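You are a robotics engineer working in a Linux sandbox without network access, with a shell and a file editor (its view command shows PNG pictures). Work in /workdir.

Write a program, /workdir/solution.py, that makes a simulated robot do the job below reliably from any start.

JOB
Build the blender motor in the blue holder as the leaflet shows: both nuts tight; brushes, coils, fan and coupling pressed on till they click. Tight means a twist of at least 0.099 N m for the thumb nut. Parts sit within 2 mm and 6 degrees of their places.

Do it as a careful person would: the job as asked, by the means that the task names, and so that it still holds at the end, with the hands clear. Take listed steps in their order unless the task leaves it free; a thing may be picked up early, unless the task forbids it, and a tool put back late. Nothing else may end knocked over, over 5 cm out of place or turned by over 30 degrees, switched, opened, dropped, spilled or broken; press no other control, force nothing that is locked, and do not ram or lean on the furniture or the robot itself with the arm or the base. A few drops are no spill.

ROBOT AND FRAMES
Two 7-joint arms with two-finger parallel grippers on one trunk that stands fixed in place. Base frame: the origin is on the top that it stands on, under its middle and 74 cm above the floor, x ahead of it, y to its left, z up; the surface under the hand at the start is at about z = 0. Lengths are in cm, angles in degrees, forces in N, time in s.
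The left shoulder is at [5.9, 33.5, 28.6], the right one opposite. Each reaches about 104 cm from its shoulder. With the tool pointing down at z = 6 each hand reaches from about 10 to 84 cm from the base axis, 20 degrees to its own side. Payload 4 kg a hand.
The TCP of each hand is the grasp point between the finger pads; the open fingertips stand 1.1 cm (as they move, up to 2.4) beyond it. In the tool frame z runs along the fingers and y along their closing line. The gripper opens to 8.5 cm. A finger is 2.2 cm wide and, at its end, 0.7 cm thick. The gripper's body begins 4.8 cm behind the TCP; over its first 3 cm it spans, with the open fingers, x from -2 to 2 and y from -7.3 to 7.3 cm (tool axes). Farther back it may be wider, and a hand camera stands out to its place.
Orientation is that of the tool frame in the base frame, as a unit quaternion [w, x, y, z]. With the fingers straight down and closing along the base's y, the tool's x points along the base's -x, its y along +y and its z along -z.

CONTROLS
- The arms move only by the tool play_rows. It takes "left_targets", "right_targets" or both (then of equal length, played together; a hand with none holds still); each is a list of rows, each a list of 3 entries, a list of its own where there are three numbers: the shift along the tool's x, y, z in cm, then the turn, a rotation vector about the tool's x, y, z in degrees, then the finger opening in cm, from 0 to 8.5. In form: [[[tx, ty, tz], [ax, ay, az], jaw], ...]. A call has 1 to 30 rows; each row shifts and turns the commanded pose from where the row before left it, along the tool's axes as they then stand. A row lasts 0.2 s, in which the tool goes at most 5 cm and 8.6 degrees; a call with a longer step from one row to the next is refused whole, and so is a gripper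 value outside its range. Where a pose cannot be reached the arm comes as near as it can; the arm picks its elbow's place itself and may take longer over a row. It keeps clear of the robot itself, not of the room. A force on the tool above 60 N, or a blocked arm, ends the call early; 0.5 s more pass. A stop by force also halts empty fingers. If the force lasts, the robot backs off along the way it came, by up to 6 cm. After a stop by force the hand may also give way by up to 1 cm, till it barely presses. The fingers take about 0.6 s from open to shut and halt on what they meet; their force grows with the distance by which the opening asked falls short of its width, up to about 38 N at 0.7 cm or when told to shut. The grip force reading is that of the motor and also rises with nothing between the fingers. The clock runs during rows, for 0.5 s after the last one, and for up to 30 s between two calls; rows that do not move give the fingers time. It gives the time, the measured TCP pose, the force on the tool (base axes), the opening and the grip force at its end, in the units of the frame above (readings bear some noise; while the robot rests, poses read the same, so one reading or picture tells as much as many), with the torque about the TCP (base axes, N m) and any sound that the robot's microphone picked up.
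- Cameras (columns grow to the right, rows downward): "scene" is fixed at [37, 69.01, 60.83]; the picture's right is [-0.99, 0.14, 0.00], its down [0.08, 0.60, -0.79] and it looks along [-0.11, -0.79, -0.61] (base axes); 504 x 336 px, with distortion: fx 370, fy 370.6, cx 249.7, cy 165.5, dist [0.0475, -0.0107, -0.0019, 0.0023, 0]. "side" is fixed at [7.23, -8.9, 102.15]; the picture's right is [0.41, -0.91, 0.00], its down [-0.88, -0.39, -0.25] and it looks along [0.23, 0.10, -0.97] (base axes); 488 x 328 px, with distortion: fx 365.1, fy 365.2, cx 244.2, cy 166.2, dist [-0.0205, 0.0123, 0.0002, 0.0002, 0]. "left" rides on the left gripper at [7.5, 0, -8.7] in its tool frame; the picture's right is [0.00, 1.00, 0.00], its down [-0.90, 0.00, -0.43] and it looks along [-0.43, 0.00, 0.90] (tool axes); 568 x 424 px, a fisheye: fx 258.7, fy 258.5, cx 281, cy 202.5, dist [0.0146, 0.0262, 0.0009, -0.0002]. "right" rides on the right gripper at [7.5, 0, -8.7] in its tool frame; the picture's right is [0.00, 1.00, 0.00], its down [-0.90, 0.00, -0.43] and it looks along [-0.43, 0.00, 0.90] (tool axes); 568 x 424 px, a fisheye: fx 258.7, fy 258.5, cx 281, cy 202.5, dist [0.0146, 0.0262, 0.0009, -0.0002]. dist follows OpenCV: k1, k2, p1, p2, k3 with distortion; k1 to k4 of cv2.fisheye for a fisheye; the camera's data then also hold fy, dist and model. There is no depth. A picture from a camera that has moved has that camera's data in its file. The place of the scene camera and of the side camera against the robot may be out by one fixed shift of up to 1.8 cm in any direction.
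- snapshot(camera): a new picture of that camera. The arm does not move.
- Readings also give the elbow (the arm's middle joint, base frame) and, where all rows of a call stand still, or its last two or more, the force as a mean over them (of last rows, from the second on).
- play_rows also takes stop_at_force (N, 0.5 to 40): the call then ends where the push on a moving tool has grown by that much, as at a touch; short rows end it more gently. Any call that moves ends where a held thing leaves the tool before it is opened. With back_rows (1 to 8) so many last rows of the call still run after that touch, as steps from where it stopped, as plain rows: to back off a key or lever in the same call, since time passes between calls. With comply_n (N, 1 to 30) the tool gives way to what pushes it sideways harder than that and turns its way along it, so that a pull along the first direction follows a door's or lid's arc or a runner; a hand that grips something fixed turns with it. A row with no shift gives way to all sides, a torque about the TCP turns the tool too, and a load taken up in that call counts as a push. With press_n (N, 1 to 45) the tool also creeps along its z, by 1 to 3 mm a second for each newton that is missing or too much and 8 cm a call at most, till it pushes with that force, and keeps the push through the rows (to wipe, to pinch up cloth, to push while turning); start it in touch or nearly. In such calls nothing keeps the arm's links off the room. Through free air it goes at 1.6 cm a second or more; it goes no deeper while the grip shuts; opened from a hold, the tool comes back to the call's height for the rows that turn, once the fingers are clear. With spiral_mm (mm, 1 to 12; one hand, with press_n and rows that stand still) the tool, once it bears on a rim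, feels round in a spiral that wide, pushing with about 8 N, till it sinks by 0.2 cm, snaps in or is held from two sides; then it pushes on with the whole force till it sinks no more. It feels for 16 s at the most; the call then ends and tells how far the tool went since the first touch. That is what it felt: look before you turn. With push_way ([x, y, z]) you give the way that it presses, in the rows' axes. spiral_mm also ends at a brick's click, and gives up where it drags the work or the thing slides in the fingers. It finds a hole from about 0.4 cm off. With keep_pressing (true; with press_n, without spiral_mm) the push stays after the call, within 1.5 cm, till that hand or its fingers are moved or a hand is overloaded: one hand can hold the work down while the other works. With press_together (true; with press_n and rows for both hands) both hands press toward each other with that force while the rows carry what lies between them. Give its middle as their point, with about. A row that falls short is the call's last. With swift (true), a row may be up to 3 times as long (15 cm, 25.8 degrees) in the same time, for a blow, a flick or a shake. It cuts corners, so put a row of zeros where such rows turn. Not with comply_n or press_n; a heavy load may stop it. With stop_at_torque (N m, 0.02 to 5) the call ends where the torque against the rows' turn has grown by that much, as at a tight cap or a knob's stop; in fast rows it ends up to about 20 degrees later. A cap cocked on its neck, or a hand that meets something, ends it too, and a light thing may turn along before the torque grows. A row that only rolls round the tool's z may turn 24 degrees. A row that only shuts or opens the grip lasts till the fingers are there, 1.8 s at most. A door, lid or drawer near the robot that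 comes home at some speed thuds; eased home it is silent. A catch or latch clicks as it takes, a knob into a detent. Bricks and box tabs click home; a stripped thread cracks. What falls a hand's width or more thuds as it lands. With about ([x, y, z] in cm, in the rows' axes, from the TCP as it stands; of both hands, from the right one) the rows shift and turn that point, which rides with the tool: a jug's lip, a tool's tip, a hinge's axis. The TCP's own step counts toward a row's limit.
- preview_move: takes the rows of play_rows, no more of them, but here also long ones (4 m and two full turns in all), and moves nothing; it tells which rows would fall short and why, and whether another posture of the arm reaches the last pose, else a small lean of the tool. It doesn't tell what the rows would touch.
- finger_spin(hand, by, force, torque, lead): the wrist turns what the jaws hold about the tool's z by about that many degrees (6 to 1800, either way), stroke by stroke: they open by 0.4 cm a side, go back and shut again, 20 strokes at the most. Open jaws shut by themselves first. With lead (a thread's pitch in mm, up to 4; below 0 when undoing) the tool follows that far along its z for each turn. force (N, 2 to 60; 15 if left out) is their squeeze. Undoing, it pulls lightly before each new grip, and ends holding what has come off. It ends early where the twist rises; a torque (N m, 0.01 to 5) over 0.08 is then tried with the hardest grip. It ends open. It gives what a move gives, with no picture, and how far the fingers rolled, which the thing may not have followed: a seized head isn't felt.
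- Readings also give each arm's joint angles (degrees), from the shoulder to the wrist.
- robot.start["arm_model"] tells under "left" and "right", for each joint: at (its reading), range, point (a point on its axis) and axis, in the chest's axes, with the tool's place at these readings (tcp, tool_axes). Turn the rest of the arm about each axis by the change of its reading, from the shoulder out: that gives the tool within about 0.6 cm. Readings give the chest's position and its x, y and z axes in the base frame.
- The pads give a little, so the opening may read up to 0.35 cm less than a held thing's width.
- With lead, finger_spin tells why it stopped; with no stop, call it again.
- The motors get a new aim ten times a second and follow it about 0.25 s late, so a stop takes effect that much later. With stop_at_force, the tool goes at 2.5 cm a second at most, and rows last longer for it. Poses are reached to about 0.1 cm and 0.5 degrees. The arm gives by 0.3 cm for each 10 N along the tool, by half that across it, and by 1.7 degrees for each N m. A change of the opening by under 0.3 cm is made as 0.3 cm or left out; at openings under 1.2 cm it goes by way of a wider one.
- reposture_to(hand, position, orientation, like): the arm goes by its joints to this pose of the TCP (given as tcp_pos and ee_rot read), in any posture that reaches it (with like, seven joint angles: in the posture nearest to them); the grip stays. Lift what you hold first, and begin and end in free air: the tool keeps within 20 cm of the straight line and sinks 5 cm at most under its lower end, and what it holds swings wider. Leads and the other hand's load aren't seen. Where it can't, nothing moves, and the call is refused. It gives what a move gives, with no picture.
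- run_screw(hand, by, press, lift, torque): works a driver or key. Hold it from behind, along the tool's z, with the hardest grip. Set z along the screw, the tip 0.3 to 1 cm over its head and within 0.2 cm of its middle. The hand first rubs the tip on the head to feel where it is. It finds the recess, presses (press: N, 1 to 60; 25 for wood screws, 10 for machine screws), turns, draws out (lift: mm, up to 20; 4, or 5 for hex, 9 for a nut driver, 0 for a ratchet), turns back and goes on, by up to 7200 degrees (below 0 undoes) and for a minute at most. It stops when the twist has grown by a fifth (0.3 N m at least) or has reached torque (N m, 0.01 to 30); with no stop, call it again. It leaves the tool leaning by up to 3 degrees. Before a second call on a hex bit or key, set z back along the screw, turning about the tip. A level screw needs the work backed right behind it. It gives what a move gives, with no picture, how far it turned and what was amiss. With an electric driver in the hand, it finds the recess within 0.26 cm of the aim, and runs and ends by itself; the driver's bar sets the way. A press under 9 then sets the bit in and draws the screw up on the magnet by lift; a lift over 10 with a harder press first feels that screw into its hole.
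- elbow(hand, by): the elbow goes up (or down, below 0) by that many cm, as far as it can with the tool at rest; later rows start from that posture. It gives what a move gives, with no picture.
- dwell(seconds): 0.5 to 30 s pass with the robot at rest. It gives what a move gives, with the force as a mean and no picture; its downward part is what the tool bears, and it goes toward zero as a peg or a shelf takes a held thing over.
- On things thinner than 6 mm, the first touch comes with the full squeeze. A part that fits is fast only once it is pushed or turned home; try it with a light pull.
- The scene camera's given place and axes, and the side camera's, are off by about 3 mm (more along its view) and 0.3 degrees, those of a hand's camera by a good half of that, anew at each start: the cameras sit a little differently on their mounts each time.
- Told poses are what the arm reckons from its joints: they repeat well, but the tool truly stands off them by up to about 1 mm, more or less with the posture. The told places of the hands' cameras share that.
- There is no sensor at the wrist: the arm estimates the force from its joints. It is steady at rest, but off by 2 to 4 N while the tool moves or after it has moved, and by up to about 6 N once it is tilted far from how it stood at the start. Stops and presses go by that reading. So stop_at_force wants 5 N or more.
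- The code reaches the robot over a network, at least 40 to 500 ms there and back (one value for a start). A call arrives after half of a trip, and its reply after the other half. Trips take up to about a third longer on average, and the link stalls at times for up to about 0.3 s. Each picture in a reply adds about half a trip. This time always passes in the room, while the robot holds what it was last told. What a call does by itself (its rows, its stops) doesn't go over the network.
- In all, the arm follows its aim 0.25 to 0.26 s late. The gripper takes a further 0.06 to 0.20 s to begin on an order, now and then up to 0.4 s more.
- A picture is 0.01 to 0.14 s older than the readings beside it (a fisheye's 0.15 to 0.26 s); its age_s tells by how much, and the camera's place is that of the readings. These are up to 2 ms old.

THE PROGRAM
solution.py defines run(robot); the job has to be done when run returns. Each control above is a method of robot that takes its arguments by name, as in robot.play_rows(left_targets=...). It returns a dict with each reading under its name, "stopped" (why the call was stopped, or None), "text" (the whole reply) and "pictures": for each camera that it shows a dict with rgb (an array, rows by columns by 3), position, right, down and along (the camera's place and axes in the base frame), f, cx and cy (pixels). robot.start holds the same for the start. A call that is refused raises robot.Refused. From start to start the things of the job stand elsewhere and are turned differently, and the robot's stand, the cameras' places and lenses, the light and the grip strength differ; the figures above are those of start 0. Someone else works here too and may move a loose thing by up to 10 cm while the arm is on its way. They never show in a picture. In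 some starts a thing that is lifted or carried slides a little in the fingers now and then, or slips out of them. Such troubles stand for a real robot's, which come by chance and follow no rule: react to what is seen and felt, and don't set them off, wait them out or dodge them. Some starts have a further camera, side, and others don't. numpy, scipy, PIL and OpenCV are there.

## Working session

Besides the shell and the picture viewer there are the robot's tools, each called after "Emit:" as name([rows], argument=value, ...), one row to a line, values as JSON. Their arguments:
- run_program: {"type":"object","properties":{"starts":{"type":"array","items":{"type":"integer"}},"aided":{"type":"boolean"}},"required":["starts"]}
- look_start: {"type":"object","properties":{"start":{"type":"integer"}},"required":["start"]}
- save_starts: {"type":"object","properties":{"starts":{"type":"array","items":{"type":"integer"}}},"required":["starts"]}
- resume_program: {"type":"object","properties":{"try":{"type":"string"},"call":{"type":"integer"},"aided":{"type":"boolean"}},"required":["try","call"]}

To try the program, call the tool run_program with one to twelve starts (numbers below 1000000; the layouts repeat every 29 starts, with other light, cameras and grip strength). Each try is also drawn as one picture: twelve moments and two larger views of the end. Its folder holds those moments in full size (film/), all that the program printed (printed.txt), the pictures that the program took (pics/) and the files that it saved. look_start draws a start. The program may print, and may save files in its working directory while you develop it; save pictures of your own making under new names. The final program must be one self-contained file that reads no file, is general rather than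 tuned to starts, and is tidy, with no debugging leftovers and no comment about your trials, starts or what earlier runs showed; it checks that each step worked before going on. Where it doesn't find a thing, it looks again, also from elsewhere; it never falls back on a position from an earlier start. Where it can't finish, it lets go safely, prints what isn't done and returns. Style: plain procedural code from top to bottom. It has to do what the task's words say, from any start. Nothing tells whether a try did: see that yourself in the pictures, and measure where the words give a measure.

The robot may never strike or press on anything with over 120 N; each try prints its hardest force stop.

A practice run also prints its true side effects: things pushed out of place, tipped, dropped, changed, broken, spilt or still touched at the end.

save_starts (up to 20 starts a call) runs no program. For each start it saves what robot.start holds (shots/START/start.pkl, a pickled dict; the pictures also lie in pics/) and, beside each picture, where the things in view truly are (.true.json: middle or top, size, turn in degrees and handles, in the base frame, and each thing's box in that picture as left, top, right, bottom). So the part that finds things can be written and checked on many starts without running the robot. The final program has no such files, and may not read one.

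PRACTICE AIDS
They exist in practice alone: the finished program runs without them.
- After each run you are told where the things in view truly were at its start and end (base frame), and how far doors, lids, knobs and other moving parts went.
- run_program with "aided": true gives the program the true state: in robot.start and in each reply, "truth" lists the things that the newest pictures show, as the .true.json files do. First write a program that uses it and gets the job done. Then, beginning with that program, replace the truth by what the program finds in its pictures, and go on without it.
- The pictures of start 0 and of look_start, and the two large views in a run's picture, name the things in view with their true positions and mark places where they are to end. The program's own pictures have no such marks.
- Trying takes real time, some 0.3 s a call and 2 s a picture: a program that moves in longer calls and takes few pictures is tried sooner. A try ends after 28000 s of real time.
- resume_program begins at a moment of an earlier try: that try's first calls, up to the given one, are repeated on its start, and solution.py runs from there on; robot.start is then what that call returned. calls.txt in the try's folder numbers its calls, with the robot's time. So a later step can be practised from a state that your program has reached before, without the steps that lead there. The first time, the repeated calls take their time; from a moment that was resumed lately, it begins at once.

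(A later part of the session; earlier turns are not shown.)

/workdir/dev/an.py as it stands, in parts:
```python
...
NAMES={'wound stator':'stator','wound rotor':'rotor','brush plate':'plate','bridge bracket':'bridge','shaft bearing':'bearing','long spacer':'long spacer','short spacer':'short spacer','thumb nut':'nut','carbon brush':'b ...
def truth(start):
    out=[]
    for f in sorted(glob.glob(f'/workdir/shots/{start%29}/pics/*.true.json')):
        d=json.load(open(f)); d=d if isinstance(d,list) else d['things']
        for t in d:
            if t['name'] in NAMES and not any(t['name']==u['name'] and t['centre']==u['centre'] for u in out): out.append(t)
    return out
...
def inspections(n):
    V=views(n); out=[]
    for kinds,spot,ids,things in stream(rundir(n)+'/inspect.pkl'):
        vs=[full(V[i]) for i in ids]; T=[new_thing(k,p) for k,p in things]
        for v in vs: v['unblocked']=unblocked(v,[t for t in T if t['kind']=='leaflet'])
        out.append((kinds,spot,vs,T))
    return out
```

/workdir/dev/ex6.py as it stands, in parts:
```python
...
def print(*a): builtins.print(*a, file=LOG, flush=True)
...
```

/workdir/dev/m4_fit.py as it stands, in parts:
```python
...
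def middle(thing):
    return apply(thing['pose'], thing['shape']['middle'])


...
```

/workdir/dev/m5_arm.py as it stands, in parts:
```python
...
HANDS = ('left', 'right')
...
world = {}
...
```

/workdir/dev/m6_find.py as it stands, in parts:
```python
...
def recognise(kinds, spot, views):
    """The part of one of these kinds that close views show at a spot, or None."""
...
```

View /tmp/v.png

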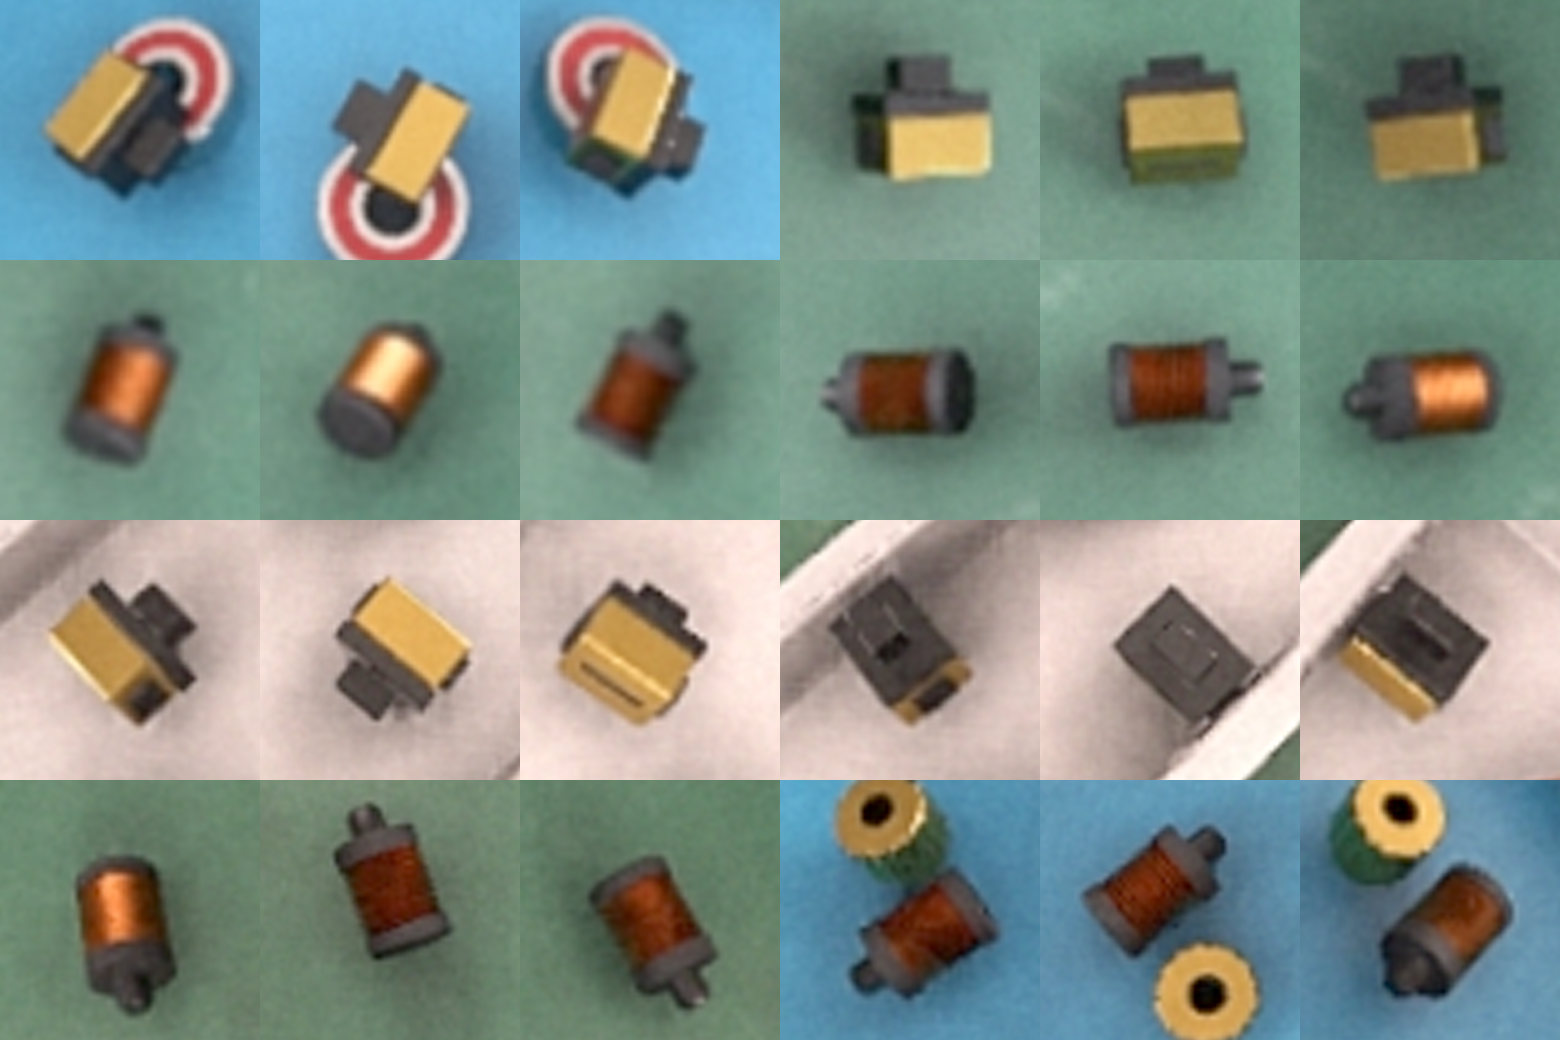

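Emit:
run_program(starts=[59,60,61,62,64,65,66,67,68,69,70,71])

```text
start 59: the program crashed; ended at 182 s after 75 calls; force stops 0; side effects: none; picture: runs/024_start59/film.png
truly, at the start (base frame, cm): wound stator middle [85.0, 11.4, 2.5], turned 162.0 degrees; wound rotor middle [51.2, -9.5, 6.7], turned 177.0 degrees; brush plate middle [75.5, 14.5, 1.3], turned 162.0 degrees; bridge bracket middle [82.1, 2.3, 1.6], turned 162.0 degrees; shaft bearing middle [25.6, 13.8, 0.8], turned -157.0 degrees; long spacer middle [19.7, 11.2, 1.4], turned -157.0 degrees; short spacer middle [13.7, 8.6, 0.9], turned -157.0 degrees; shaft bearing middle [28.1, 8.1, 0.8], turned -157.0 degrees; long spacer middle [22.2, 5.5, 1.4], turned -157.0 degrees; short spacer middle [16.2, 2.9, 0.9], turned -157.0 degrees; thumb nut middle [30.6, 2.4, 1.1], turned -157.0 degrees; carbon brush middle [46.2, -15.3, 0.6], turned -144.0 degrees; choke coil middle [74.8, -7.9, 0.6], turned 101.0 degrees; thumb nut middle [24.6, -0.2, 1.1], turned -157.0 degrees; carbon brush middle [40.3, -4.1, 0.6], turned -163.0 degrees; choke coil middle [60.7, 1.6, 0.6], turned -99.0 degrees
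truly, at the end (base frame, cm): wound stator middle [85.0, 11.4, 2.5], turned 162.0 degrees; wound rotor middle [51.2, -9.5, 6.7], turned 177.0 degrees; brush plate middle [75.5, 14.5, 1.3], turned 162.0 degrees; bridge bracket middle [82.1, 2.3, 1.6], turned 162.0 degrees; shaft bearing middle [25.6, 13.8, 0.8], turned -157.0 degrees; long spacer middle [19.7, 11.2, 1.4], turned -157.0 degrees; shaft bearing middle [28.1, 8.1, 0.8], turned -157.0 degrees; long spacer middle [22.2, 5.5, 1.4], turned -157.0 degrees; thumb nut middle [30.6, 2.4, 1.1], turned -157.0 degrees; carbon brush middle [46.2, -15.3, 0.6], turned -144.0 degrees; choke coil middle [74.8, -7.9, 0.6], turned 101.0 degrees; thumb nut middle [24.6, -0.2, 1.1], turned -157.0 degrees; carbon brush middle [40.3, -4.1, 0.6], turned -163.0 degrees; choke coil middle [60.7, 1.6, 0.6], turned -99.0 degrees; cooling fan middle [72.6, 5.4, 0.9], turned 162.0 degrees; star coupling middle [18.7, -2.8, 1.3], turned -157.0 degrees
Traceback (most recent call last):
  File "solution.py", line 1099, in run
    begin(robot); save()
    ~~~~~^^^^^^^
  File "solution.py", line 1096, in begin
    inspect(['brush', 'coil'], spot)
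    ~~~~~~~^^^^^^^^^^^^^^^^^^^^^^^^^
  File "solution.py", line 1030, in inspect
    travel(hand, poses[index:])
    ~~~~~~^^^^^^^^^^^^^^^^^^^^^
  File "solution.py", line 655, in travel
    raise Trouble('the %s hand found no way' % hand)
<run_path>.Trouble: the left hand found no way

start 60: the program ran to its end; ended at 184 s after 79 calls; force stops 0; side effects: none; picture: runs/024_start60/film.png
truly, at the start (base frame, cm): wound stator middle [81.1, 2.0, 2.5], turned 180.0 degrees; wound rotor middle [50.6, -3.1, 6.7], turned -174.0 degrees; brush plate middle [71.1, 2.1, 1.3], turned 180.0 degrees; bridge bracket middle [81.1, -7.5, 1.6], turned 180.0 degrees; shaft bearing middle [30.3, 10.6, 0.8], turned 147.0 degrees; long spacer middle [24.8, 14.1, 1.4], turned 147.0 degrees; short spacer middle [19.3, 17.6, 0.9], turned 147.0 degrees; shaft bearing middle [26.9, 5.3, 0.8], turned 147.0 degrees; long spacer middle [21.4, 8.9, 1.4], turned 147.0 degrees; short spacer middle [16.0, 12.4, 0.9], turned 147.0 degrees; thumb nut middle [23.6, 0.1, 1.1], turned 147.0 degrees; carbon brush middle [52.4, -14.3, 0.6], turned 64.0 degrees; choke coil middle [33.4, 5.3, 0.6], turned -44.0 degrees; thumb nut middle [18.1, 3.6, 1.1], turned 147.0 degrees; carbon brush middle [39.6, -12.0, 0.6], turned 180.0 degrees; choke coil middle [61.2, 14.3, 0.6], turned -130.0 degrees
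truly, at the end (base frame, cm): wound stator middle [81.1, 2.0, 2.5], turned 180.0 degrees; wound rotor middle [50.6, -3.1, 6.7], turned -174.0 degrees; brush plate middle [71.1, 2.1, 1.3], turned 180.0 degrees; bridge bracket middle [81.1, -7.5, 1.6], turned 180.0 degrees; shaft bearing middle [30.3, 10.6, 0.8], turned 147.0 degrees; long spacer middle [24.8, 14.1, 1.4], turned 147.0 degrees; short spacer middle [19.3, 17.6, 0.9], turned 147.0 degrees; shaft bearing middle [26.9, 5.3, 0.8], turned 147.0 degrees; long spacer middle [21.4, 8.9, 1.4], turned 147.0 degrees; short spacer middle [16.0, 12.4, 0.9], turned 147.0 degrees; thumb nut middle [23.6, 0.1, 1.1], turned 147.0 degrees; carbon brush middle [52.4, -14.3, 0.6], turned 64.0 degrees; choke coil middle [33.4, 5.3, 0.6], turned -44.0 degrees; thumb nut middle [18.1, 3.6, 1.1], turned 147.0 degrees; carbon brush middle [39.6, -12.0, 0.6], turned 180.0 degrees; choke coil middle [61.2, 14.3, 0.6], turned -130.0 degrees

start 61: the program ran to its end; ended at 131 s after 70 calls; force stops 0; side effects: none; picture: runs/024_start61/film.png
truly, at the start (base frame, cm): wound stator middle [18.6, -21.3, 2.5], turned 12.0 degrees; wound rotor middle [46.0, 2.7, 6.7], turned -3.0 degrees; brush plate middle [28.4, -19.3, 1.3], turned 12.0 degrees; bridge bracket middle [16.7, -12.0, 1.6], turned 12.0 degrees; shaft bearing middle [63.3, -13.4, 0.8], turned -2.0 degrees; long spacer middle [69.8, -13.6, 1.4], turned -2.0 degrees; short spacer middle [76.3, -13.8, 0.9], turned -2.0 degrees; shaft bearing middle [63.5, -7.2, 0.8], turned -2.0 degrees; long spacer middle [70.0, -7.4, 1.4], turned -2.0 degrees; short spacer middle [76.5, -7.6, 0.9], turned -2.0 degrees; thumb nut middle [63.7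, -1.0, 1.1], turned -2.0 degrees; carbon brush middle [48.9, -22.8, 0.6], turned 102.0 degrees; choke coil middle [91.0, -7.8, 0.6], turned -54.0 degrees; thumb nut middle [70.2, -1.2, 1.1], turned -2.0 degrees; carbon brush middle [54.1, -5.4, 0.6], turned 26.0 degrees; choke coil middle [36.8, 8.7, 0.6], turned 62.0 degrees
truly, at the end (base frame, cm): wound stator middle [18.6, -21.3, 2.5], turned 12.0 degrees; wound rotor middle [46.0, 2.7, 6.7], turned -3.0 degrees; brush plate middle [28.4, -19.3, 1.3], turned 12.0 degrees; bridge bracket middle [16.7, -12.0, 1.6], turned 12.0 degrees; shaft bearing middle [63.3, -13.4, 0.8], turned -2.0 degrees; long spacer middle [69.8, -13.6, 1.4], turned -2.0 degrees; short spacer middle [76.3, -13.8, 0.9], turned -2.0 degrees; shaft bearing middle [63.5, -7.2, 0.8], turned -2.0 degrees; long spacer middle [70.0, -7.4, 1.4], turned -2.0 degrees; short spacer middle [76.5, -7.6, 0.9], turned -2.0 degrees; thumb nut middle [63.7, -1.0, 1.1], turned -2.0 degrees; carbon brush middle [48.9, -22.8, 0.6], turned 102.0 degrees; choke coil middle [91.0, -7.8, 0.6], turned -54.0 degrees; thumb nut middle [70.2, -1.2, 1.1], turned -2.0 degrees; carbon brush middle [54.1, -5.4, 0.6], turned 26.0 degrees; choke coil middle [36.8, 8.7, 0.6], turned 62.0 degrees

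start 62: the program ran to its end; ended at 171 s after 70 calls; force stops 0; side effects: none; picture: runs/024_start62/film.png
truly, at the start (base frame, cm): wound stator middle [29.1, 34.2, 2.5], turned -118.0 degrees; wound rotor middle [38.8, -0.6, 6.7], turned -86.0 degrees; brush plate middle [24.3, 25.4, 1.3], turned -118.0 degrees; bridge bracket middle [37.5, 29.7, 1.6], turned -118.0 degrees; shaft bearing middle [24.0, -19.0, 0.8], turned -106.0 degrees; long spacer middle [22.2, -25.3, 1.4], turned -106.0 degrees; short spacer middle [20.4, -31.5, 0.9], turned -106.0 degrees; shaft bearing middle [30.0, -20.7, 0.8], turned -106.0 degrees; long spacer middle [28.2, -27.0, 1.4], turned -106.0 degrees; short spacer middle [26.4, -33.2, 0.9], turned -106.0 degrees; thumb nut middle [35.9, -22.4, 1.1], turned -106.0 degrees; carbon brush middle [14.3, 9.5, 0.6], turned 175.0 degrees; choke coil middle [33.2, -21.3, 1.0], turned 151.0 degrees; thumb nut middle [34.1, -28.7, 1.1], turned -106.0 degrees; carbon brush middle [20.4, 6.8, 0.6], turned 123.0 degrees; choke coil middle [45.6, 2.1, 0.6], turned -148.0 degrees
truly, at the end (base frame, cm): wound stator middle [29.1, 34.2, 2.5], turned -118.0 degrees; wound rotor middle [38.8, -0.6, 6.7], turned -86.0 degrees; brush plate middle [24.3, 25.4, 1.3], turned -118.0 degrees; bridge bracket middle [37.5, 29.7, 1.6], turned -118.0 degrees; shaft bearing middle [24.0, -19.0, 0.8], turned -106.0 degrees; long spacer middle [22.2, -25.3, 1.4], turned -106.0 degrees; short spacer middle [20.4, -31.5, 0.9], turned -106.0 degrees; shaft bearing middle [30.0, -20.7, 0.8], turned -106.0 degrees; long spacer middle [28.2, -27.0, 1.4], turned -106.0 degrees; short spacer middle [26.4, -33.2, 0.9], turned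 -106.0 degrees; thumb nut middle [35.9, -22.4, 1.1], turned -106.0 degrees; carbon brush middle [14.3, 9.5, 0.6], turned 175.0 degrees; choke coil middle [33.2, -21.3, 1.0], turned 151.0 degrees; thumb nut middle [34.1, -28.7, 1.1], turned -106.0 degrees; carbon brush middle [20.4, 6.8, 0.6], turned 123.0 degrees; choke coil middle [45.6, 2.1, 0.6], turned -148.0 degrees

start 64: the program ran to its end; ended at 161 s after 66 calls; force stops 0; side effects: none; picture: runs/024_start64/film.png
truly, at the start (base frame, cm): wound stator middle [87.3, 17.9, 2.5], turned 162.0 degrees; wound rotor middle [54.1, -0.4, 6.7], turned -180.0 degrees; brush plate middle [77.8, 21.0, 1.3], turned 162.0 degrees; bridge bracket middle [84.4, 8.8, 1.6], turned 162.0 degrees; shaft bearing middle [31.3, 20.3, 0.8], turned -177.0 degrees; long spacer middle [24.8, 20.0, 1.4], turned -177.0 degrees; short spacer middle [18.3, 19.6, 0.9], turned -177.0 degrees; shaft bearing middle [31.7, 14.1, 0.8], turned -177.0 degrees; long spacer middle [25.2, 13.8, 1.4], turned -177.0 degrees; short spacer middle [18.7, 13.4, 0.9], turned -177.0 degrees; thumb nut middle [32.0, 7.9, 1.1], turned -177.0 degrees; carbon brush middle [44.3, 23.8, 0.6], turned 162.0 degrees; choke coil middle [66.9, -10.8, 0.6], turned 41.0 degrees; thumb nut middle [25.5, 7.6, 1.1], turned -177.0 degrees; carbon brush middle [42.8, 18.6, 0.6], turned 90.0 degrees; choke coil middle [77.9, 14.3, 1.0], turned 134.0 degrees
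truly, at the end (base frame, cm): wound stator middle [87.3, 17.9, 2.5], turned 162.0 degrees; wound rotor middle [54.1, -0.4, 6.7], turned -180.0 degrees; brush plate middle [77.8, 21.0, 1.3], turned 162.0 degrees; bridge bracket middle [84.4, 8.8, 1.6], turned 162.0 degrees; shaft bearing middle [31.3, 20.3, 0.8], turned -177.0 degrees; long spacer middle [24.8, 20.0, 1.4], turned -177.0 degrees; short spacer middle [18.3, 19.6, 0.9], turned -177.0 degrees; shaft bearing middle [31.7, 14.1, 0.8], turned -177.0 degrees; long spacer middle [25.2, 13.8, 1.4], turned -177.0 degrees; short spacer middle [18.7, 13.4, 0.9], turned -177.0 degrees; thumb nut middle [32.0, 7.9, 1.1], turned -177.0 degrees; carbon brush middle [44.3, 23.8, 0.6], turned 162.0 degrees; choke coil middle [66.9, -10.8, 0.6], turned 41.0 degrees; thumb nut middle [25.5, 7.6, 1.1], turned -177.0 degrees; carbon brush middle [42.8, 18.6, 0.6], turned 90.0 degrees; choke coil middle [77.9, 14.3, 1.0], turned 134.0 degrees

start 65: the program ran to its end; ended at 171 s after 70 calls; force stops 0; side effects: none; picture: runs/024_start65/film.png
truly, at the start (base frame, cm): wound stator middle [76.4, 7.5, 2.5], turned 180.0 degrees; wound rotor middle [45.8, 2.0, 6.7], turned -179.0 degrees; brush plate middle [66.4, 7.5, 1.3], turned 180.0 degrees; bridge bracket middle [76.4, -2.0, 1.6], turned 180.0 degrees; shaft bearing middle [27.0, 10.2, 0.8], turned 180.0 degrees; long spacer middle [20.5, 10.2, 1.4], turned -180.0 degrees; short spacer middle [14.0, 10.2, 0.9], turned -180.0 degrees; shaft bearing middle [27.0, 4.0, 0.8], turned 180.0 degrees; long spacer middle [20.5, 4.0, 1.4], turned -180.0 degrees; short spacer middle [14.0, 4.0, 0.9], turned -180.0 degrees; thumb nut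 middle [27.0, -2.2, 1.1], turned -180.0 degrees; carbon brush middle [40.3, -8.3, 0.6], turned 141.0 degrees; choke coil middle [56.6, 9.3, 0.6], turned 152.0 degrees; thumb nut middle [20.5, -2.2, 1.1], turned -180.0 degrees; carbon brush middle [45.2, -5.9, 0.6], turned 155.0 degrees; choke coil middle [3.8, 6.6, 0.6], turned 34.0 degrees
truly, at the end (base frame, cm): wound stator middle [76.4, 7.5, 2.5], turned 180.0 degrees; wound rotor middle [45.8, 2.0, 6.7], turned -179.0 degrees; brush plate middle [66.4, 7.5, 1.3], turned 180.0 degrees; bridge bracket middle [76.4, -2.0, 1.6], turned 180.0 degrees; shaft bearing middle [27.0, 10.2, 0.8], turned 180.0 degrees; long spacer middle [20.5, 10.2, 1.4], turned -180.0 degrees; short spacer middle [14.0, 10.2, 0.9], turned -180.0 degrees; shaft bearing middle [27.0, 4.0, 0.8], turned 180.0 degrees; long spacer middle [20.5, 4.0, 1.4], turned -180.0 degrees; short spacer middle [14.0, 4.0, 0.9], turned -180.0 degrees; thumb nut middle [27.0, -2.2, 1.1], turned -180.0 degrees; carbon brush middle [40.3, -8.3, 0.6], turned 141.0 degrees; choke coil middle [56.6, 9.3, 0.6], turned 152.0 degrees; thumb nut middle [20.5, -2.2, 1.1], turned -180.0 degrees; carbon brush middle [45.2, -5.9, 0.6], turned 155.0 degrees; choke coil middle [3.8, 6.6, 0.6], turned 34.0 degrees

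start 66: the program ran to its end; ended at 154 s after 71 calls; force stops 0; side effects: none; picture: runs/024_start66/film.png
truly, at the start (base frame, cm): wound stator middle [80.5, 17.8, 2.5], turned 174.0 degrees; wound rotor middle [51.1, -0.9, 6.7], turned -179.0 degrees; brush plate middle [70.6, 18.8, 1.3], turned 174.0 degrees; bridge bracket middle [79.6, 8.4, 1.6], turned 174.0 degrees; shaft bearing middle [24.8, 13.6, 0.8], turned -156.0 degrees; long spacer middle [18.9, 10.9, 1.4], turned -156.0 degrees; short spacer middle [12.9, 8.3, 0.9], turned -156.0 degrees; shaft bearing middle [27.3, 7.9, 0.8], turned -156.0 degrees; long spacer middle [21.4, 5.3, 1.4], turned -156.0 degrees; short spacer middle [15.4, 2.6, 0.9], turned -156.0 degrees; thumb nut middle [29.8, 2.2, 1.1], turned -156.0 degrees; carbon brush middle [22.3, 10.2, 1.0], turned -160.0 degrees; choke coil middle [73.8, 15.3, 1.0], turned -114.0 degrees; thumb nut middle [23.9, -0.4, 1.1], turned -156.0 degrees; carbon brush middle [41.1, 15.0, 0.6], turned 125.0 degrees; choke coil middle [17.0, -6.8, 1.0], turned -9.0 degrees
truly, at the end (base frame, cm): wound stator middle [80.5, 17.8, 2.5], turned 174.0 degrees; wound rotor middle [51.1, -0.9, 6.7], turned -179.0 degrees; brush plate middle [70.6, 18.8, 1.3], turned 174.0 degrees; bridge bracket middle [79.6, 8.4, 1.6], turned 174.0 degrees; shaft bearing middle [24.8, 13.6, 0.8], turned -156.0 degrees; long spacer middle [18.9, 10.9, 1.4], turned -156.0 degrees; short spacer middle [12.9, 8.3, 0.9], turned -156.0 degrees; shaft bearing middle [27.3, 7.9, 0.8], turned -156.0 degrees; long spacer middle [21.4, 5.3, 1.4], turned -156.0 degrees; short spacer middle [15.4, 2.6, 0.9], turned -156.0 degrees; thumb nut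 middle [29.8, 2.2, 1.1], turned -156.0 degrees; carbon brush middle [22.3, 10.2, 1.0], turned -160.0 degrees; choke coil middle [73.8, 15.3, 1.0], turned -114.0 degrees; thumb nut middle [23.9, -0.4, 1.1], turned -156.0 degrees; carbon brush middle [41.1, 15.0, 0.6], turned 125.0 degrees; choke coil middle [17.0, -6.8, 1.0], turned -9.0 degrees

start 67: the program ran to its end; ended at 154 s after 72 calls; force stops 0; side effects: none; picture: runs/024_start67/film.png
truly, at the start (base frame, cm): wound stator middle [81.9, -0.4, 2.5], turned -176.0 degrees; wound rotor middle [50.6, -7.7, 6.7], turned -174.0 degrees; brush plate middle [71.9, -1.1, 1.3], turned -176.0 degrees; bridge bracket middle [82.5, -9.9, 1.6], turned -176.0 degrees; shaft bearing middle [27.0, 7.4, 0.8], turned 177.0 degrees; long spacer middle [20.6, 7.7, 1.4], turned 177.0 degrees; short spacer middle [14.1, 8.0, 0.9], turned 177.0 degrees; shaft bearing middle [26.8, 1.2, 0.8], turned 177.0 degrees; long spacer middle [20.3, 1.5, 1.4], turned 177.0 degrees; short spacer middle [13.8, 1.8, 0.9], turned 177.0 degrees; thumb nut middle [26.5, -5.0, 1.1], turned 177.0 degrees; carbon brush middle [37.6, 13.6, 0.6], turned -72.0 degrees; choke coil middle [70.7, 6.9, 0.6], turned 68.0 degrees; thumb nut middle [20.0, -4.7, 1.1], turned 177.0 degrees; carbon brush middle [77.1, -14.4, 1.0], turned -110.0 degrees; choke coil middle [71.3, -13.5, 1.0], turned 149.0 degrees
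truly, at the end (base frame, cm): wound stator middle [81.9, -0.4, 2.5], turned -176.0 degrees; wound rotor middle [50.6, -7.7, 6.7], turned -174.0 degrees; brush plate middle [71.9, -1.1, 1.3], turned -176.0 degrees; bridge bracket middle [82.5, -9.9, 1.6], turned -176.0 degrees; shaft bearing middle [27.0, 7.4, 0.8], turned 177.0 degrees; long spacer middle [20.6, 7.7, 1.4], turned 177.0 degrees; short spacer middle [14.1, 8.0, 0.9], turned 177.0 degrees; shaft bearing middle [26.8, 1.2, 0.8], turned 177.0 degrees; long spacer middle [20.3, 1.5, 1.4], turned 177.0 degrees; short spacer middle [13.8, 1.8, 0.9], turned 177.0 degrees; thumb nut middle [26.5, -5.0, 1.1], turned 177.0 degrees; carbon brush middle [37.6, 13.6, 0.6], turned -72.0 degrees; choke coil middle [70.7, 6.9, 0.6], turned 68.0 degrees; thumb nut middle [20.0, -4.7, 1.1], turned 177.0 degrees; carbon brush middle [77.1, -14.4, 1.0], turned -110.0 degrees; choke coil middle [71.3, -13.5, 1.0], turned 149.0 degrees

start 68: the program ran to its end; ended at 179 s after 77 calls; force stops 0; side effects: none; picture: runs/024_start68/film.png
truly, at the start (base frame, cm): wound stator middle [26.4, 28.6, 2.5], turned -91.0 degrees; wound rotor middle [37.5, 0.0, 6.7], turned -84.0 degrees; brush plate middle [26.1, 18.6, 1.3], turned -91.0 degrees; bridge bracket middle [35.9, 28.4, 1.6], turned -91.0 degrees; shaft bearing middle [29.6, -20.2, 0.8], turned -105.0 degrees; long spacer middle [27.9, -26.5, 1.4], turned -105.0 degrees; short spacer middle [26.2, -32.8, 0.9], turned -105.0 degrees; shaft bearing middle [35.6, -21.9, 0.8], turned -105.0 degrees; long spacer middle [33.9, -28.1, 1.4], turned -105.0 degrees; short spacer middle [32.2, -34.4, 0.9], turned -105.0 degrees; thumb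 nut middle [41.6, -23.5, 1.1], turned -105.0 degrees; carbon brush middle [29.9, 41.1, 0.6], turned 77.0 degrees; choke coil middle [44.8, 2.7, 0.6], turned -32.0 degrees; thumb nut middle [39.9, -29.7, 1.1], turned -105.0 degrees; carbon brush middle [44.6, 9.9, 0.6], turned -29.0 degrees; choke coil middle [41.6, -26.8, 1.0], turned 110.0 degrees
truly, at the end (base frame, cm): wound stator middle [26.4, 28.6, 2.5], turned -91.0 degrees; wound rotor middle [37.5, 0.0, 6.7], turned -84.0 degrees; brush plate middle [26.1, 18.6, 1.3], turned -91.0 degrees; bridge bracket middle [35.9, 28.4, 1.6], turned -91.0 degrees; shaft bearing middle [29.6, -20.2, 0.8], turned -105.0 degrees; long spacer middle [27.9, -26.5, 1.4], turned -105.0 degrees; short spacer middle [26.2, -32.8, 0.9], turned -105.0 degrees; shaft bearing middle [35.6, -21.9, 0.8], turned -105.0 degrees; long spacer middle [33.9, -28.1, 1.4], turned -105.0 degrees; short spacer middle [32.2, -34.4, 0.9], turned -105.0 degrees; thumb nut middle [41.6, -23.5, 1.1], turned -105.0 degrees; carbon brush middle [29.9, 41.1, 0.6], turned 77.0 degrees; choke coil middle [44.8, 2.7, 0.6], turned -32.0 degrees; thumb nut middle [39.9, -29.7, 1.1], turned -105.0 degrees; carbon brush middle [44.6, 9.9, 0.6], turned -29.0 degrees; choke coil middle [41.6, -26.8, 1.0], turned 110.0 degrees

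start 69: the program crashed; ended at 162 s after 64 calls; force stops 0; side effects: none; picture: runs/024_start69/film.png
truly, at the start (base frame, cm): wound stator middle [19.0, -8.7, 2.5], turned -1.0 degrees; wound rotor middle [49.7, 7.9, 6.7], turned -2.0 degrees; brush plate middle [29.0, -8.8, 1.3], turned -1.0 degrees; bridge bracket middle [19.1, 0.8, 1.6], turned -1.0 degrees; shaft bearing middle [62.3, -13.7, 0.8], turned -16.0 degrees; long spacer middle [68.6, -15.5, 1.4], turned -16.0 degrees; short spacer middle [74.8, -17.3, 0.9], turned -16.0 degrees; shaft bearing middle [64.0, -7.7, 0.8], turned -16.0 degrees; long spacer middle [70.3, -9.5, 1.4], turned -16.0 degrees; short spacer middle [76.5, -11.3, 0.9], turned -16.0 degrees; thumb nut middle [65.8, -1.7, 1.1], turned -16.0 degrees; carbon brush middle [28.1, 25.1, 0.6], turned 63.0 degrees; choke coil middle [26.2, 5.2, 1.4], turned -105.0 degrees; thumb nut middle [72.0, -3.5, 1.1], turned -16.0 degrees; carbon brush middle [69.8, 7.4, 0.6], turned -95.0 degrees; choke coil middle [52.3, 1.5, 0.6], turned -1.0 degrees
truly, at the end (base frame, cm): wound stator middle [19.0, -8.7, 2.5], turned -1.0 degrees; wound rotor middle [49.7, 7.9, 6.7], turned -2.0 degrees; brush plate middle [29.0, -8.8, 1.3], turned -1.0 degrees; bridge bracket middle [19.1, 0.8, 1.6], turned -1.0 degrees; shaft bearing middle [62.3, -13.7, 0.8], turned -16.0 degrees; long spacer middle [68.6, -15.5, 1.4], turned -16.0 degrees; short spacer middle [74.8, -17.3, 0.9], turned -16.0 degrees; shaft bearing middle [64.0, -7.7, 0.8], turned -16.0 degrees; long spacer middle [70.3, -9.5, 1.4], turned -16.0 degrees; short spacer middle [76.5, -11.3, 0.9], turned -16.0 degrees; thumb nut middle [68.6, -7.2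, 1.1], turned -15.0 degrees; carbon brush middle [28.1, 25.1, 0.6], turned 63.0 degrees; choke coil middle [26.2, 5.2, 1.4], turned -105.0 degrees; thumb nut middle [72.0, -3.5, 1.1], turned -16.0 degrees; carbon brush middle [69.8, 7.4, 0.6], turned -95.0 degrees; choke coil middle [52.3, 1.5, 0.6], turned -1.0 degrees
Traceback (most recent call last):
  File "solution.py", line 1099, in run
    begin(robot); save()
    ~~~~~^^^^^^^
  File "solution.py", line 1096, in begin
    inspect(['brush', 'coil'], spot)
    ~~~~~~~^^^^^^^^^^^^^^^^^^^^^^^^^
  File "solution.py", line 1030, in inspect
    travel(hand, poses[index:])
    ~~~~~~^^^^^^^^^^^^^^^^^^^^^
  File "solution.py", line 655, in travel
    raise Trouble('the %s hand found no way' % hand)
<run_path>.Trouble: the left hand found no way

start 70: the program ran to its end; ended at 168 s after 64 calls; force stops 0; side effects: none; picture: runs/024_start70/film.png
truly, at the start (base frame, cm): wound stator middle [20.4, 22.5, 2.5], turned -88.0 degrees; wound rotor middle [35.9, -9.3, 6.7], turned -98.0 degrees; brush plate middle [20.8, 12.5, 1.3], turned -88.0 degrees; bridge bracket middle [29.9, 22.9, 1.6], turned -88.0 degrees; shaft bearing middle [17.4, -32.3, 0.8], turned -91.0 degrees; long spacer middle [17.3, -38.8, 1.4], turned -91.0 degrees; short spacer middle [17.3, -45.3, 0.9], turned -91.0 degrees; shaft bearing middle [23.6, -32.4, 0.8], turned -91.0 degrees; long spacer middle [23.5, -38.9, 1.4], turned -91.0 degrees; short spacer middle [23.5, -45.4, 0.9], turned -91.0 degrees; thumb nut middle [29.8, -32.5, 1.1], turned -91.0 degrees; carbon brush middle [12.7, 25.7, 0.8], turned 168.0 degrees; choke coil middle [22.0, -32.6, 1.0], turned 179.0 degrees; thumb nut middle [29.7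, -39.0, 1.1], turned -91.0 degrees; carbon brush middle [39.5, 23.8, 0.6], turned -17.0 degrees; choke coil middle [30.7, -30.2, 1.0], turned 161.0 degrees
truly, at the end (base frame, cm): wound stator middle [20.4, 22.5, 2.5], turned -88.0 degrees; wound rotor middle [35.9, -9.3, 6.7], turned -98.0 degrees; brush plate middle [20.8, 12.5, 1.3], turned -88.0 degrees; bridge bracket middle [29.9, 22.9, 1.6], turned -88.0 degrees; shaft bearing middle [17.4, -32.3, 0.8], turned -91.0 degrees; long spacer middle [17.3, -38.8, 1.4], turned -91.0 degrees; short spacer middle [17.3, -45.3, 0.9], turned -91.0 degrees; shaft bearing middle [23.6, -32.4, 0.8], turned -91.0 degrees; long spacer middle [23.5, -38.9, 1.4], turned -91.0 degrees; short spacer middle [23.5, -45.4, 0.9], turned -91.0 degrees; thumb nut middle [29.8, -32.5, 1.1], turned -91.0 degrees; carbon brush middle [12.7, 25.7, 0.8], turned 168.0 degrees; choke coil middle [22.0, -32.6, 1.0], turned 179.0 degrees; thumb nut middle [29.7, -39.0, 1.1], turned -91.0 degrees; choke coil middle [30.7, -30.2, 1.0], turned 161.0 degrees; cooling fan middle [30.3, 12.9, 0.9], turned -88.0 degrees

start 71: the program ran to its end; ended at 156 s after 70 calls; force stops 0; side effects: none; picture: runs/024_start71/film.png
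truly, at the start (base frame, cm): wound stator middle [84.1, 9.0, 2.5], turned -179.0 degrees; wound rotor middle [53.8, 2.3, 6.7], turned 180.0 degrees; brush plate middle [74.1, 8.8, 1.3], turned -179.0 degrees; bridge bracket middle [84.4, -0.5, 1.6], turned -179.0 degrees; shaft bearing middle [37.0, 10.2, 0.8], turned 180.0 degrees; long spacer middle [30.5, 10.2, 1.4], turned -180.0 degrees; short spacer middle [24.0, 10.2, 0.9], turned -180.0 degrees; shaft bearing middle [37.0, 4.0, 0.8], turned 180.0 degrees; long spacer middle [30.5, 4.0, 1.4], turned -180.0 degrees; short spacer middle [24.0, 4.0, 0.9], turned -180.0 degrees; thumb nut middle [37.0, -2.2, 1.1], turned -180.0 degrees; carbon brush middle [62.5, 21.4, 0.6], turned 75.0 degrees; choke coil middle [28.3, -10.0, 0.6], turned -13.0 degrees; thumb nut middle [30.5, -2.2, 1.1], turned -180.0 degrees; carbon brush middle [49.2, 13.3, 1.2], turned 143.0 degrees; choke coil middle [20.3, -12.4, 0.6], turned -179.0 degrees
truly, at the end (base frame, cm): wound stator middle [84.1, 9.0, 2.5], turned -179.0 degrees; wound rotor middle [53.8, 2.3, 6.7], turned 180.0 degrees; brush plate middle [74.1, 8.8, 1.3], turned -179.0 degrees; bridge bracket middle [84.4, -0.5, 1.6], turned -179.0 degrees; shaft bearing middle [37.0, 10.2, 0.8], turned 180.0 degrees; long spacer middle [30.5, 10.2, 1.4], turned -180.0 degrees; short spacer middle [24.0, 10.2, 0.9], turned -180.0 degrees; shaft bearing middle [37.0, 4.0, 0.8], turned 180.0 degrees; long spacer middle [30.5, 4.0, 1.4], turned -180.0 degrees; short spacer middle [24.0, 4.0, 0.9], turned -180.0 degrees; thumb nut middle [37.0, -2.2, 1.1], turned -180.0 degrees; carbon brush middle [62.5, 21.4, 0.6], turned 75.0 degrees; choke coil middle [28.3, -10.0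, 0.6], turned -13.0 degrees; thumb nut middle [30.5, -2.2, 1.1], turned -180.0 degrees; carbon brush middle [49.2, 13.3, 1.2], turned 143.0 degrees; choke coil middle [20.3, -12.4, 0.6], turned -179.0 degrees
```

```bash
cd /workdir/dev; cat ba.py b7.py
```

```text
exec(open('m1_geom.py').read()+open('m2_shapes.py').read()+open('m3_parts.py').read()+open('m4_fit.py').read()+open('dbg.py').read())
def load(run): return pickle.load(open(f'../runs/{run}/shots.pkl','rb'))
def dpoints(pr0, pr1, e):
    i=e[:,10].astype(int); a=np.array(pr0,float)[i]; d=np.array(pr1,float)[i]-a
    n=e[:,6:9]; c,s=np.cos(a[:,7]),np.sin(a[:,7])
    lx=n[:,0]*c+n[:,1]*s; ly=-n[:,0]*s+n[:,1]*c
    ux=np.sign(lx)*(d[:,2]-d[:,4]); uy=np.sign(ly)*(d[:,3]-d[:,4])
    f=(e[:,2]-a[:,5])/(a[:,6]-a[:,5])
    lv=np.array(pr0,float)[:,5:7].ravel(); dl=np.array(pr1,float)[:,5:7].ravel()-lv
    dz=np.where((np.abs(f-0.5)<0.4999)&(np.abs(e[:,5])<0.5), dl[np.abs(e[:,2,None]-lv).argmin(1)], d[:,5]*(1-f)+d[:,6]*f)
    return np.stack([d[:,0]+ux*c-uy*s+d[:,4]*n[:,0], d[:,1]+ux*s+uy*c+d[:,4]*n[:,1], dz],1)
def ba(objs, P, views, sig=0.1, reaches=(6,4,3,2,1.5,1.5,1.2), mount=None, msig=(0.15,0.2), vsig=0.03, fixed=(), hand=None, spacing=0.1, verbose=True):
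    """objs: list of dict(fn,pose,slack,views(optional idx)); P: params dict"""
    names=[k for k in P if k not in fixed]; P=dict(P); P0=dict(P)
    nP,nO,nV=len(names),6*len(objs),3*len(views); N=nP+nO+6+nV
    prior=np.concatenate([[sig[k] if isinstance(sig,dict) and k in sig else (0.1 if isinstance(sig,dict) else sig) for k in names]]+[np.r_[o['slack'][:3],np.radians(o['slack'][3:])] for o in objs]+[[msig[0]]*3+[np.radians(msig[1])]*3,[vsig]*nV])
    x=np.zeros(N); base=[v['pose'].copy() for v in views]; pose0=[o['pose'].copy() for o in objs]
    mount=np.eye(4) if mount is None else mount
    def setup():
        for j,k in enumerate(names): P[k]=P0[k]+x[j]
        for j,o in enumerate(objs):
            u=x[nP+6*j:nP+6*j+6]; o['pose']=frame(pose0[j][:3,3]+u[:3])@turn(u[3:],np.degrees(1))@frame(axes=pose0[j][:3,:3]); o['prisms']=o['fn'](P); o['shape']=make_shape(o['prisms'],o.get('spacing',spacing))
        m=x[nP+nO:nP+nO+6]; M=mount@frame(m[:3])@turn(m[3:],np.degrees(1))
        for j,v in enumerate(views): v['pose']=frame(x[nP+nO+6+3*j:][:3])@base[j]@M
        return M
    for reach in reaches:
        M=setup(); J=[];r=[];w=[]
        for oi,o in enumerate(objs):
            pert=[o['fn']({**P,k:P[k]+1e-3}) for k in names]
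            for vi,v in enumerate(views):
                if 'views' in o and vi not in o['views']: continue
                e=visible_edges(o['shape'],o['pose'],v,[u for u in objs if u is not o and ('views' not in u or vi in u['views'])])
                if len(e)<5: continue
                R=o['pose'][:3,:3]; pts=apply(o['pose'],e[:,:3])
                px,ac,prof=edge_profiles(v,pts,e[:,3:6]@R.T,reach); off,st=nearest_steps(prof)
                g=np.stack([((project(v,pts+1e-3*a)-px)*ac).sum(1) for a in np.eye(3)],1)*1e3
                j=np.zeros((len(e),N))
                for k in range(nP): j[:,k]=((dpoints(o['prisms'],pert[k],e)@R.T)*g).sum(1)*1e3
                j[:,nP+6*oi:nP+6*oi+6]=np.hstack([g,np.cross(pts-o['pose'][:3,3],g)])
                Rc=v['pose'][:3,:3]
                j[:,nP+nO:nP+nO+6]=-np.hstack([g@Rc,np.cross(pts-v['pose'][:3,3],g)@Rc])
                j[:,nP+nO+6+3*vi:nP+nO+9+3*vi]=-g
                J.append(j);r.append(off);w.append(st)
        J,r,w=np.concatenate(J),np.concatenate(r),np.concatenate(w); step=np.zeros(N)
        for sc in (0.6*reach,0.4*reach,0.3*reach,0.3*reach):
            W=1.5*w/(1+((r-J@step)/sc)**2)**2; H=J.T*W@J+np.diag(prior**-2.)
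            step=np.linalg.solve(H,J.T*W@r-x/prior**2)
        x+=step
    M=setup(); sd=np.sqrt(np.diag(np.linalg.inv(H)))
    if verbose:
        print('n',len(r),'med res',np.median(np.abs(r-J@step)).round(3))
        print(' '.join(f'{k}={P[k]:.3f}({sd[j]*1000:.0f})' for j,k in enumerate(names)))
        for o in objs: print('pose',o['pose'][:3,3],'yaw',round(heading(o['pose'][:3,0]),2),'z axis',o['pose'][:3,2])
        print('mount',M[:3,3],np.degrees(Rotation.from_matrix(M[:3,:3]).as_rotvec()),'view shifts rms',x[-nV:].reshape(-1,3).std(0))
    return P,M
def truth(start):
    out=[]
    for f in sorted(glob.glob(f'../shots/{start}/pics/*.true.json')):
        d=json.load(open(f)); d=d if isinstance(d,list) else d['things']
        for t in d:
            if not any(t['name']==u['name'] and t['centre']==u['centre'] for u in out): out.append(t)
    return out
def tpose(t): return shift(t['centre'][0],t['centre'][1],t['foot_top_z'][0])@turn(Z,t['yaw'])
exec(open('ba.py').read()); exec(open('an.py').read())
NOM=frame([7.51,0,-8.74],np.array([[0,1,0],[-0.9,0,-0.43],[-0.43,0,0.9]]).T); NOM[:3,:3]=Rotation.from_matrix(NOM[:3,:3]).as_matrix()
A=[full(v) for v in views('011')]; B=[full(v) for v in views('012')]
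world['mount']={h:NOM for h in HANDS}
for v in A+B: v['pose']=v['tool']@NOM
for h in HANDS: calibrate(h,[v for v in A[:6] if v['side']==h][:2]); print(world['mount'][h][:3,3]-NOM[:3,3])
for v in A+B: v['pose']=v['tool']@world['mount'][v['side']]
def holder(p):
    return (box(p['bx'], p['by'], 0, p['bz'], STEEL) + box(p['px'], p['py'], 0, p['pz'], BLUE, radius=0.3)
      + disc(p['dr'], 0.7, p['pz']+0.001, STEEL) + both(disc(p['er'], 0.7, p['pz']+0.001, STEEL, p['s']))
      + disc(p['cr'], 1.0, p['cz'], STEEL, sharp=False) + disc(1.09, 1.1, 9, HOLE, sharp=False)
      + both(disc(p['r1'], 1.0, p['z1'], IRON, p['s']) + disc(p['r2'], p['z1']-0.01, p['z2'], WHITE, p['s'])))
P=dict(bx=6.11,by=3.77,bz=0.72,px=4.6,py=3.78,pz=1.09,dr=2.39,dz=1.13,er=0.61,s=2.25,cr=1.38,cz=1.7,r1=0.24,z1=9.16,r2=0.25,z2=9.75)
if __name__=='__main__':
    V=[v for v in A if v['side']=='right' and np.hypot(*(v['tool'][:2,3]-[50,-5]))<6]+[A[i] for i in (6,7,15,16,24,25)]
    for v in V: v['hand']=v['hand']+[new_thing(k,p) for k,p in v['things'] if k not in('holder','leaflet','trunk')]
    O=[dict(fn=holder,pose=shift(50,-5,0),slack=[0.2,0.2,0.0001,0.1,0.1,0.5])]
    P,M=ba(O,P,V,sig=0.15,reaches=(4,3,2,1.5,1.5),msig=(0.01,0.2),vsig=0.02,fixed=("cr","cz"))
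    sheet([overlay(V[i],O,np.array([50,-5,z]),s,520) for i,z,s in ((0,1,14),(1,1,14),(4,1,8),(5,8,8),(10,1,14),(15,3,16))],3)
```

```bash
cd /workdir/dev; for s in 59 69; do tail -4 ../runs/024_start$s/log.txt | cut -c1-250; done; cat > c7.py <<'E'
exec(open('an.py').read()); import time
RUNS=[os.path.basename(d) for d in sorted(glob.glob('/workdir/runs/02[34]_*'))]
def cases():
    for n in RUNS:
        s=int(n.split('start')[1]); T=truth(s)
        for kinds,spot,vs,things in inspections(n):
            u=min(T,key=lambda u:np.linalg.norm(u['centre']-spot))
            yield n,spot,vs,things,(u if np.linalg.norm(u['centre']-spot)<1.2 and u['name'][-4:] in('rush','coil') else None)
if __name__=='__main__':
    out=[]; world['held']=dict.fromkeys(HANDS)
    for n,spot,vs,things,u in cases():
        if u is None: continue
        world['things']=things; p=recognise([NAMES[u['name']]],spot,vs)
        out.append((n,spot,u,p['kind'],p['pose']))
        print(n[9:],p['kind'],middle(p)-u['centre'],p['pose'][2,:3],u['tilt'])
    pickle.dump(out,open('/tmp/rec.pkl','wb'))
E
time python3 c7.py
```

```text
   . 72 t162 play l 11  [60.1  -6.81 43.99] F [ 1. -1. -1.] w 8.52 0.0   
   . 73 t178 repo l 0  [-20.7   31.22  43.99] F [ 2. -0. -1.] w 8.52 0.1 [-64 -11 118  79   0 113 151]  
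   . 74 t181 play l 11  [-20.64  31.22   7.31] F [-1.  1.  0.] w 8.52 0.1   
   . view 20 left
   . 61 t154 play l 2  [11.97 66.01 43.95] F [-0.  0. -1.] w 8.53 0.0   
   . 62 t159 repo l 0  [-20.79  37.98  43.94] F [-1.  2. -0.] w 8.53 0.0 [-62 -30  79  81  11 112 111]  
   . 63 t162 play l 11  [-20.72  38.05   6.84] F [-1.  1.  0.] w 8.53 0.1   
   . view 20 left
0 brush [-0.044  0.122 -0.043] [-0.981  0.115 -0.159] 90
0 brush [ 0.028 -0.051  0.007] [-0.979  0.078 -0.187] 90
0 coil [-0.005 -0.011  0.071] [-0.085  0.996 -0.009] 90
0 coil [-0.033 -0.006  0.045] [-0.994 -0.103  0.019] 90
5 brush [ 0.048  0.062 -0.062] [-0.981  0.028 -0.191] 90
5 brush [-0.012 -0.048 -0.006] [-0.035  0.021 -0.999] 180
5 coil [0.03  0.024 0.005] [-0.998  0.032 -0.053] 90
5 coil [ 0.001 -0.018  0.048] [-0.993  0.094 -0.074] 90
59 brush [ 0.031 -0.014  0.014] [-0.998 -0.041 -0.047] 90
59 brush [0.045 0.003 0.021] [-0.988 -0.009 -0.153] 90
59 coil [ 0.054  0.08  -0.019] [-1.    -0.011 -0.012] 90
59 coil [-0.003 -0.029  0.019] [-1.    -0.028 -0.007] 90
60 brush [ 0.088  0.13  -0.224] [-0.989  0.141  0.041] 90
60 brush [ 0.001 -0.067 -0.033] [-0.998 -0.052 -0.023] 90
60 coil [ 0.078  0.065 -0.021] [-0.992  0.11  -0.067] 90
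60 coil [-0.022  0.066  0.062] [-0.958 -0.259 -0.12 ] 90
61 brush [-0.044 -0.113  0.009] [-0.998  0.047 -0.044] 90
61 brush [-0.016 -0.069  0.078] [-0.999  0.041  0.027] 90
61 coil [-0.032 -0.08   0.041] [-0.998  0.011 -0.068] 90
61 coil [-0.091  0.062 -0.027] [-0.976 -0.212 -0.042] 90
62 brush [-0.021 -0.032  0.015] [-0.988  0.034 -0.151] 90
62 coil [ 0.407  0.147 -0.001] [-0.057  0.996  0.071] 90
62 brush [ 0.004 -0.021  0.037] [-0.992 -0.091 -0.089] 90
62 coil [ 0.106 -0.104  0.064] [ 0.694  0.716 -0.067] 90
64 brush [-0.012 -0.058  0.163] [-1.     0.022  0.022] 90
64 brush [0.18  0.079 0.056] [-0.999  0.029 -0.042] 90
64 coil [-0.002  0.048  0.059] [-0.948  0.311 -0.071] 90
64 coil [ 0.013 -0.071 -0.005] [-0.998  0.019 -0.066] 90
65 brush [0.061 0.016 0.022] [-0.99  -0.008 -0.138] 90
65 brush [0.021 0.015 0.04 ] [-0.997  0.018 -0.071] 90
65 coil [0.152 0.047 0.006] [-0.978 -0.201  0.053] 90
65 coil [-0.059  0.005  0.   ] [-0.996 -0.085 -0.041] 90
66 brush [ 0.125 -0.121  0.127] [-1.     0.012  0.019] 90
66 brush [ 0.006 -0.013  0.018] [-0.988  0.09  -0.125] 90
66 coil [ 0.095 -0.016 -0.013] [-0.983 -0.109 -0.147] 90
66 coil [0.131 0.068 0.006] [ 0.499  0.864 -0.072] 90
67 brush [-0.071 -0.112 -0.129] [-0.988  0.135 -0.074] 90
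67 coil [0.061 0.072 0.029] [ 0.107  0.985 -0.138] 90
67 brush [ 0.133  0.098 -0.096] [-0.99  -0.132 -0.043] 90
67 coil [0.058 0.025 0.057] [-0.047  0.999  0.012] 90
68 brush [-0.088  0.014  0.044] [-0.999  0.047  0.019] 90
68 coil [-0.016 -0.047  0.092] [-0.994  0.1   -0.047] 90
68 brush [-0.009 -0.071 -0.071] [-0.991 -0.024 -0.133] 90
68 coil [ 0.014 -0.099  0.022] [-0.976  0.217  0.004] 90
69 brush [ 0.019 -0.003 -0.049] [-0.98   0.118 -0.159] 90
69 coil [ 0.047 -0.077  0.146] [ 0.152  0.976 -0.153] 90
69 brush [-0.042 -0.097 -0.096] [-0.994  0.102 -0.039] 90
69 coil [ 0.017 -0.342 -0.165] [-0.81   0.017  0.586] 121
70 brush [-0.195  0.04   0.082] [-1.    -0.006  0.017] 90
70 coil [-0.121 -0.035 -0.195] [-0.988 -0.108 -0.114] 90
70 brush [-0.077  0.08   0.09 ] [-0.036  0.047 -0.998] 180
70 coil [-0.091 -0.005 -0.14 ] [-0.988  0.148  0.048] 90
71 brush [ 0.057 -0.088  0.018] [-0.989 -0.043 -0.143] 90
71 brush [ 0.034  0.043 -0.045] [-0.984  0.083 -0.155] 90
71 coil [ 0.018 -0.01   0.023] [-0.961 -0.245 -0.127] 90
71 coil [ 0.067 -0.035  0.065] [-0.988  0.132 -0.075] 90
real	0m53.903s
user	1m17.738s
sys	0m1.038s
```

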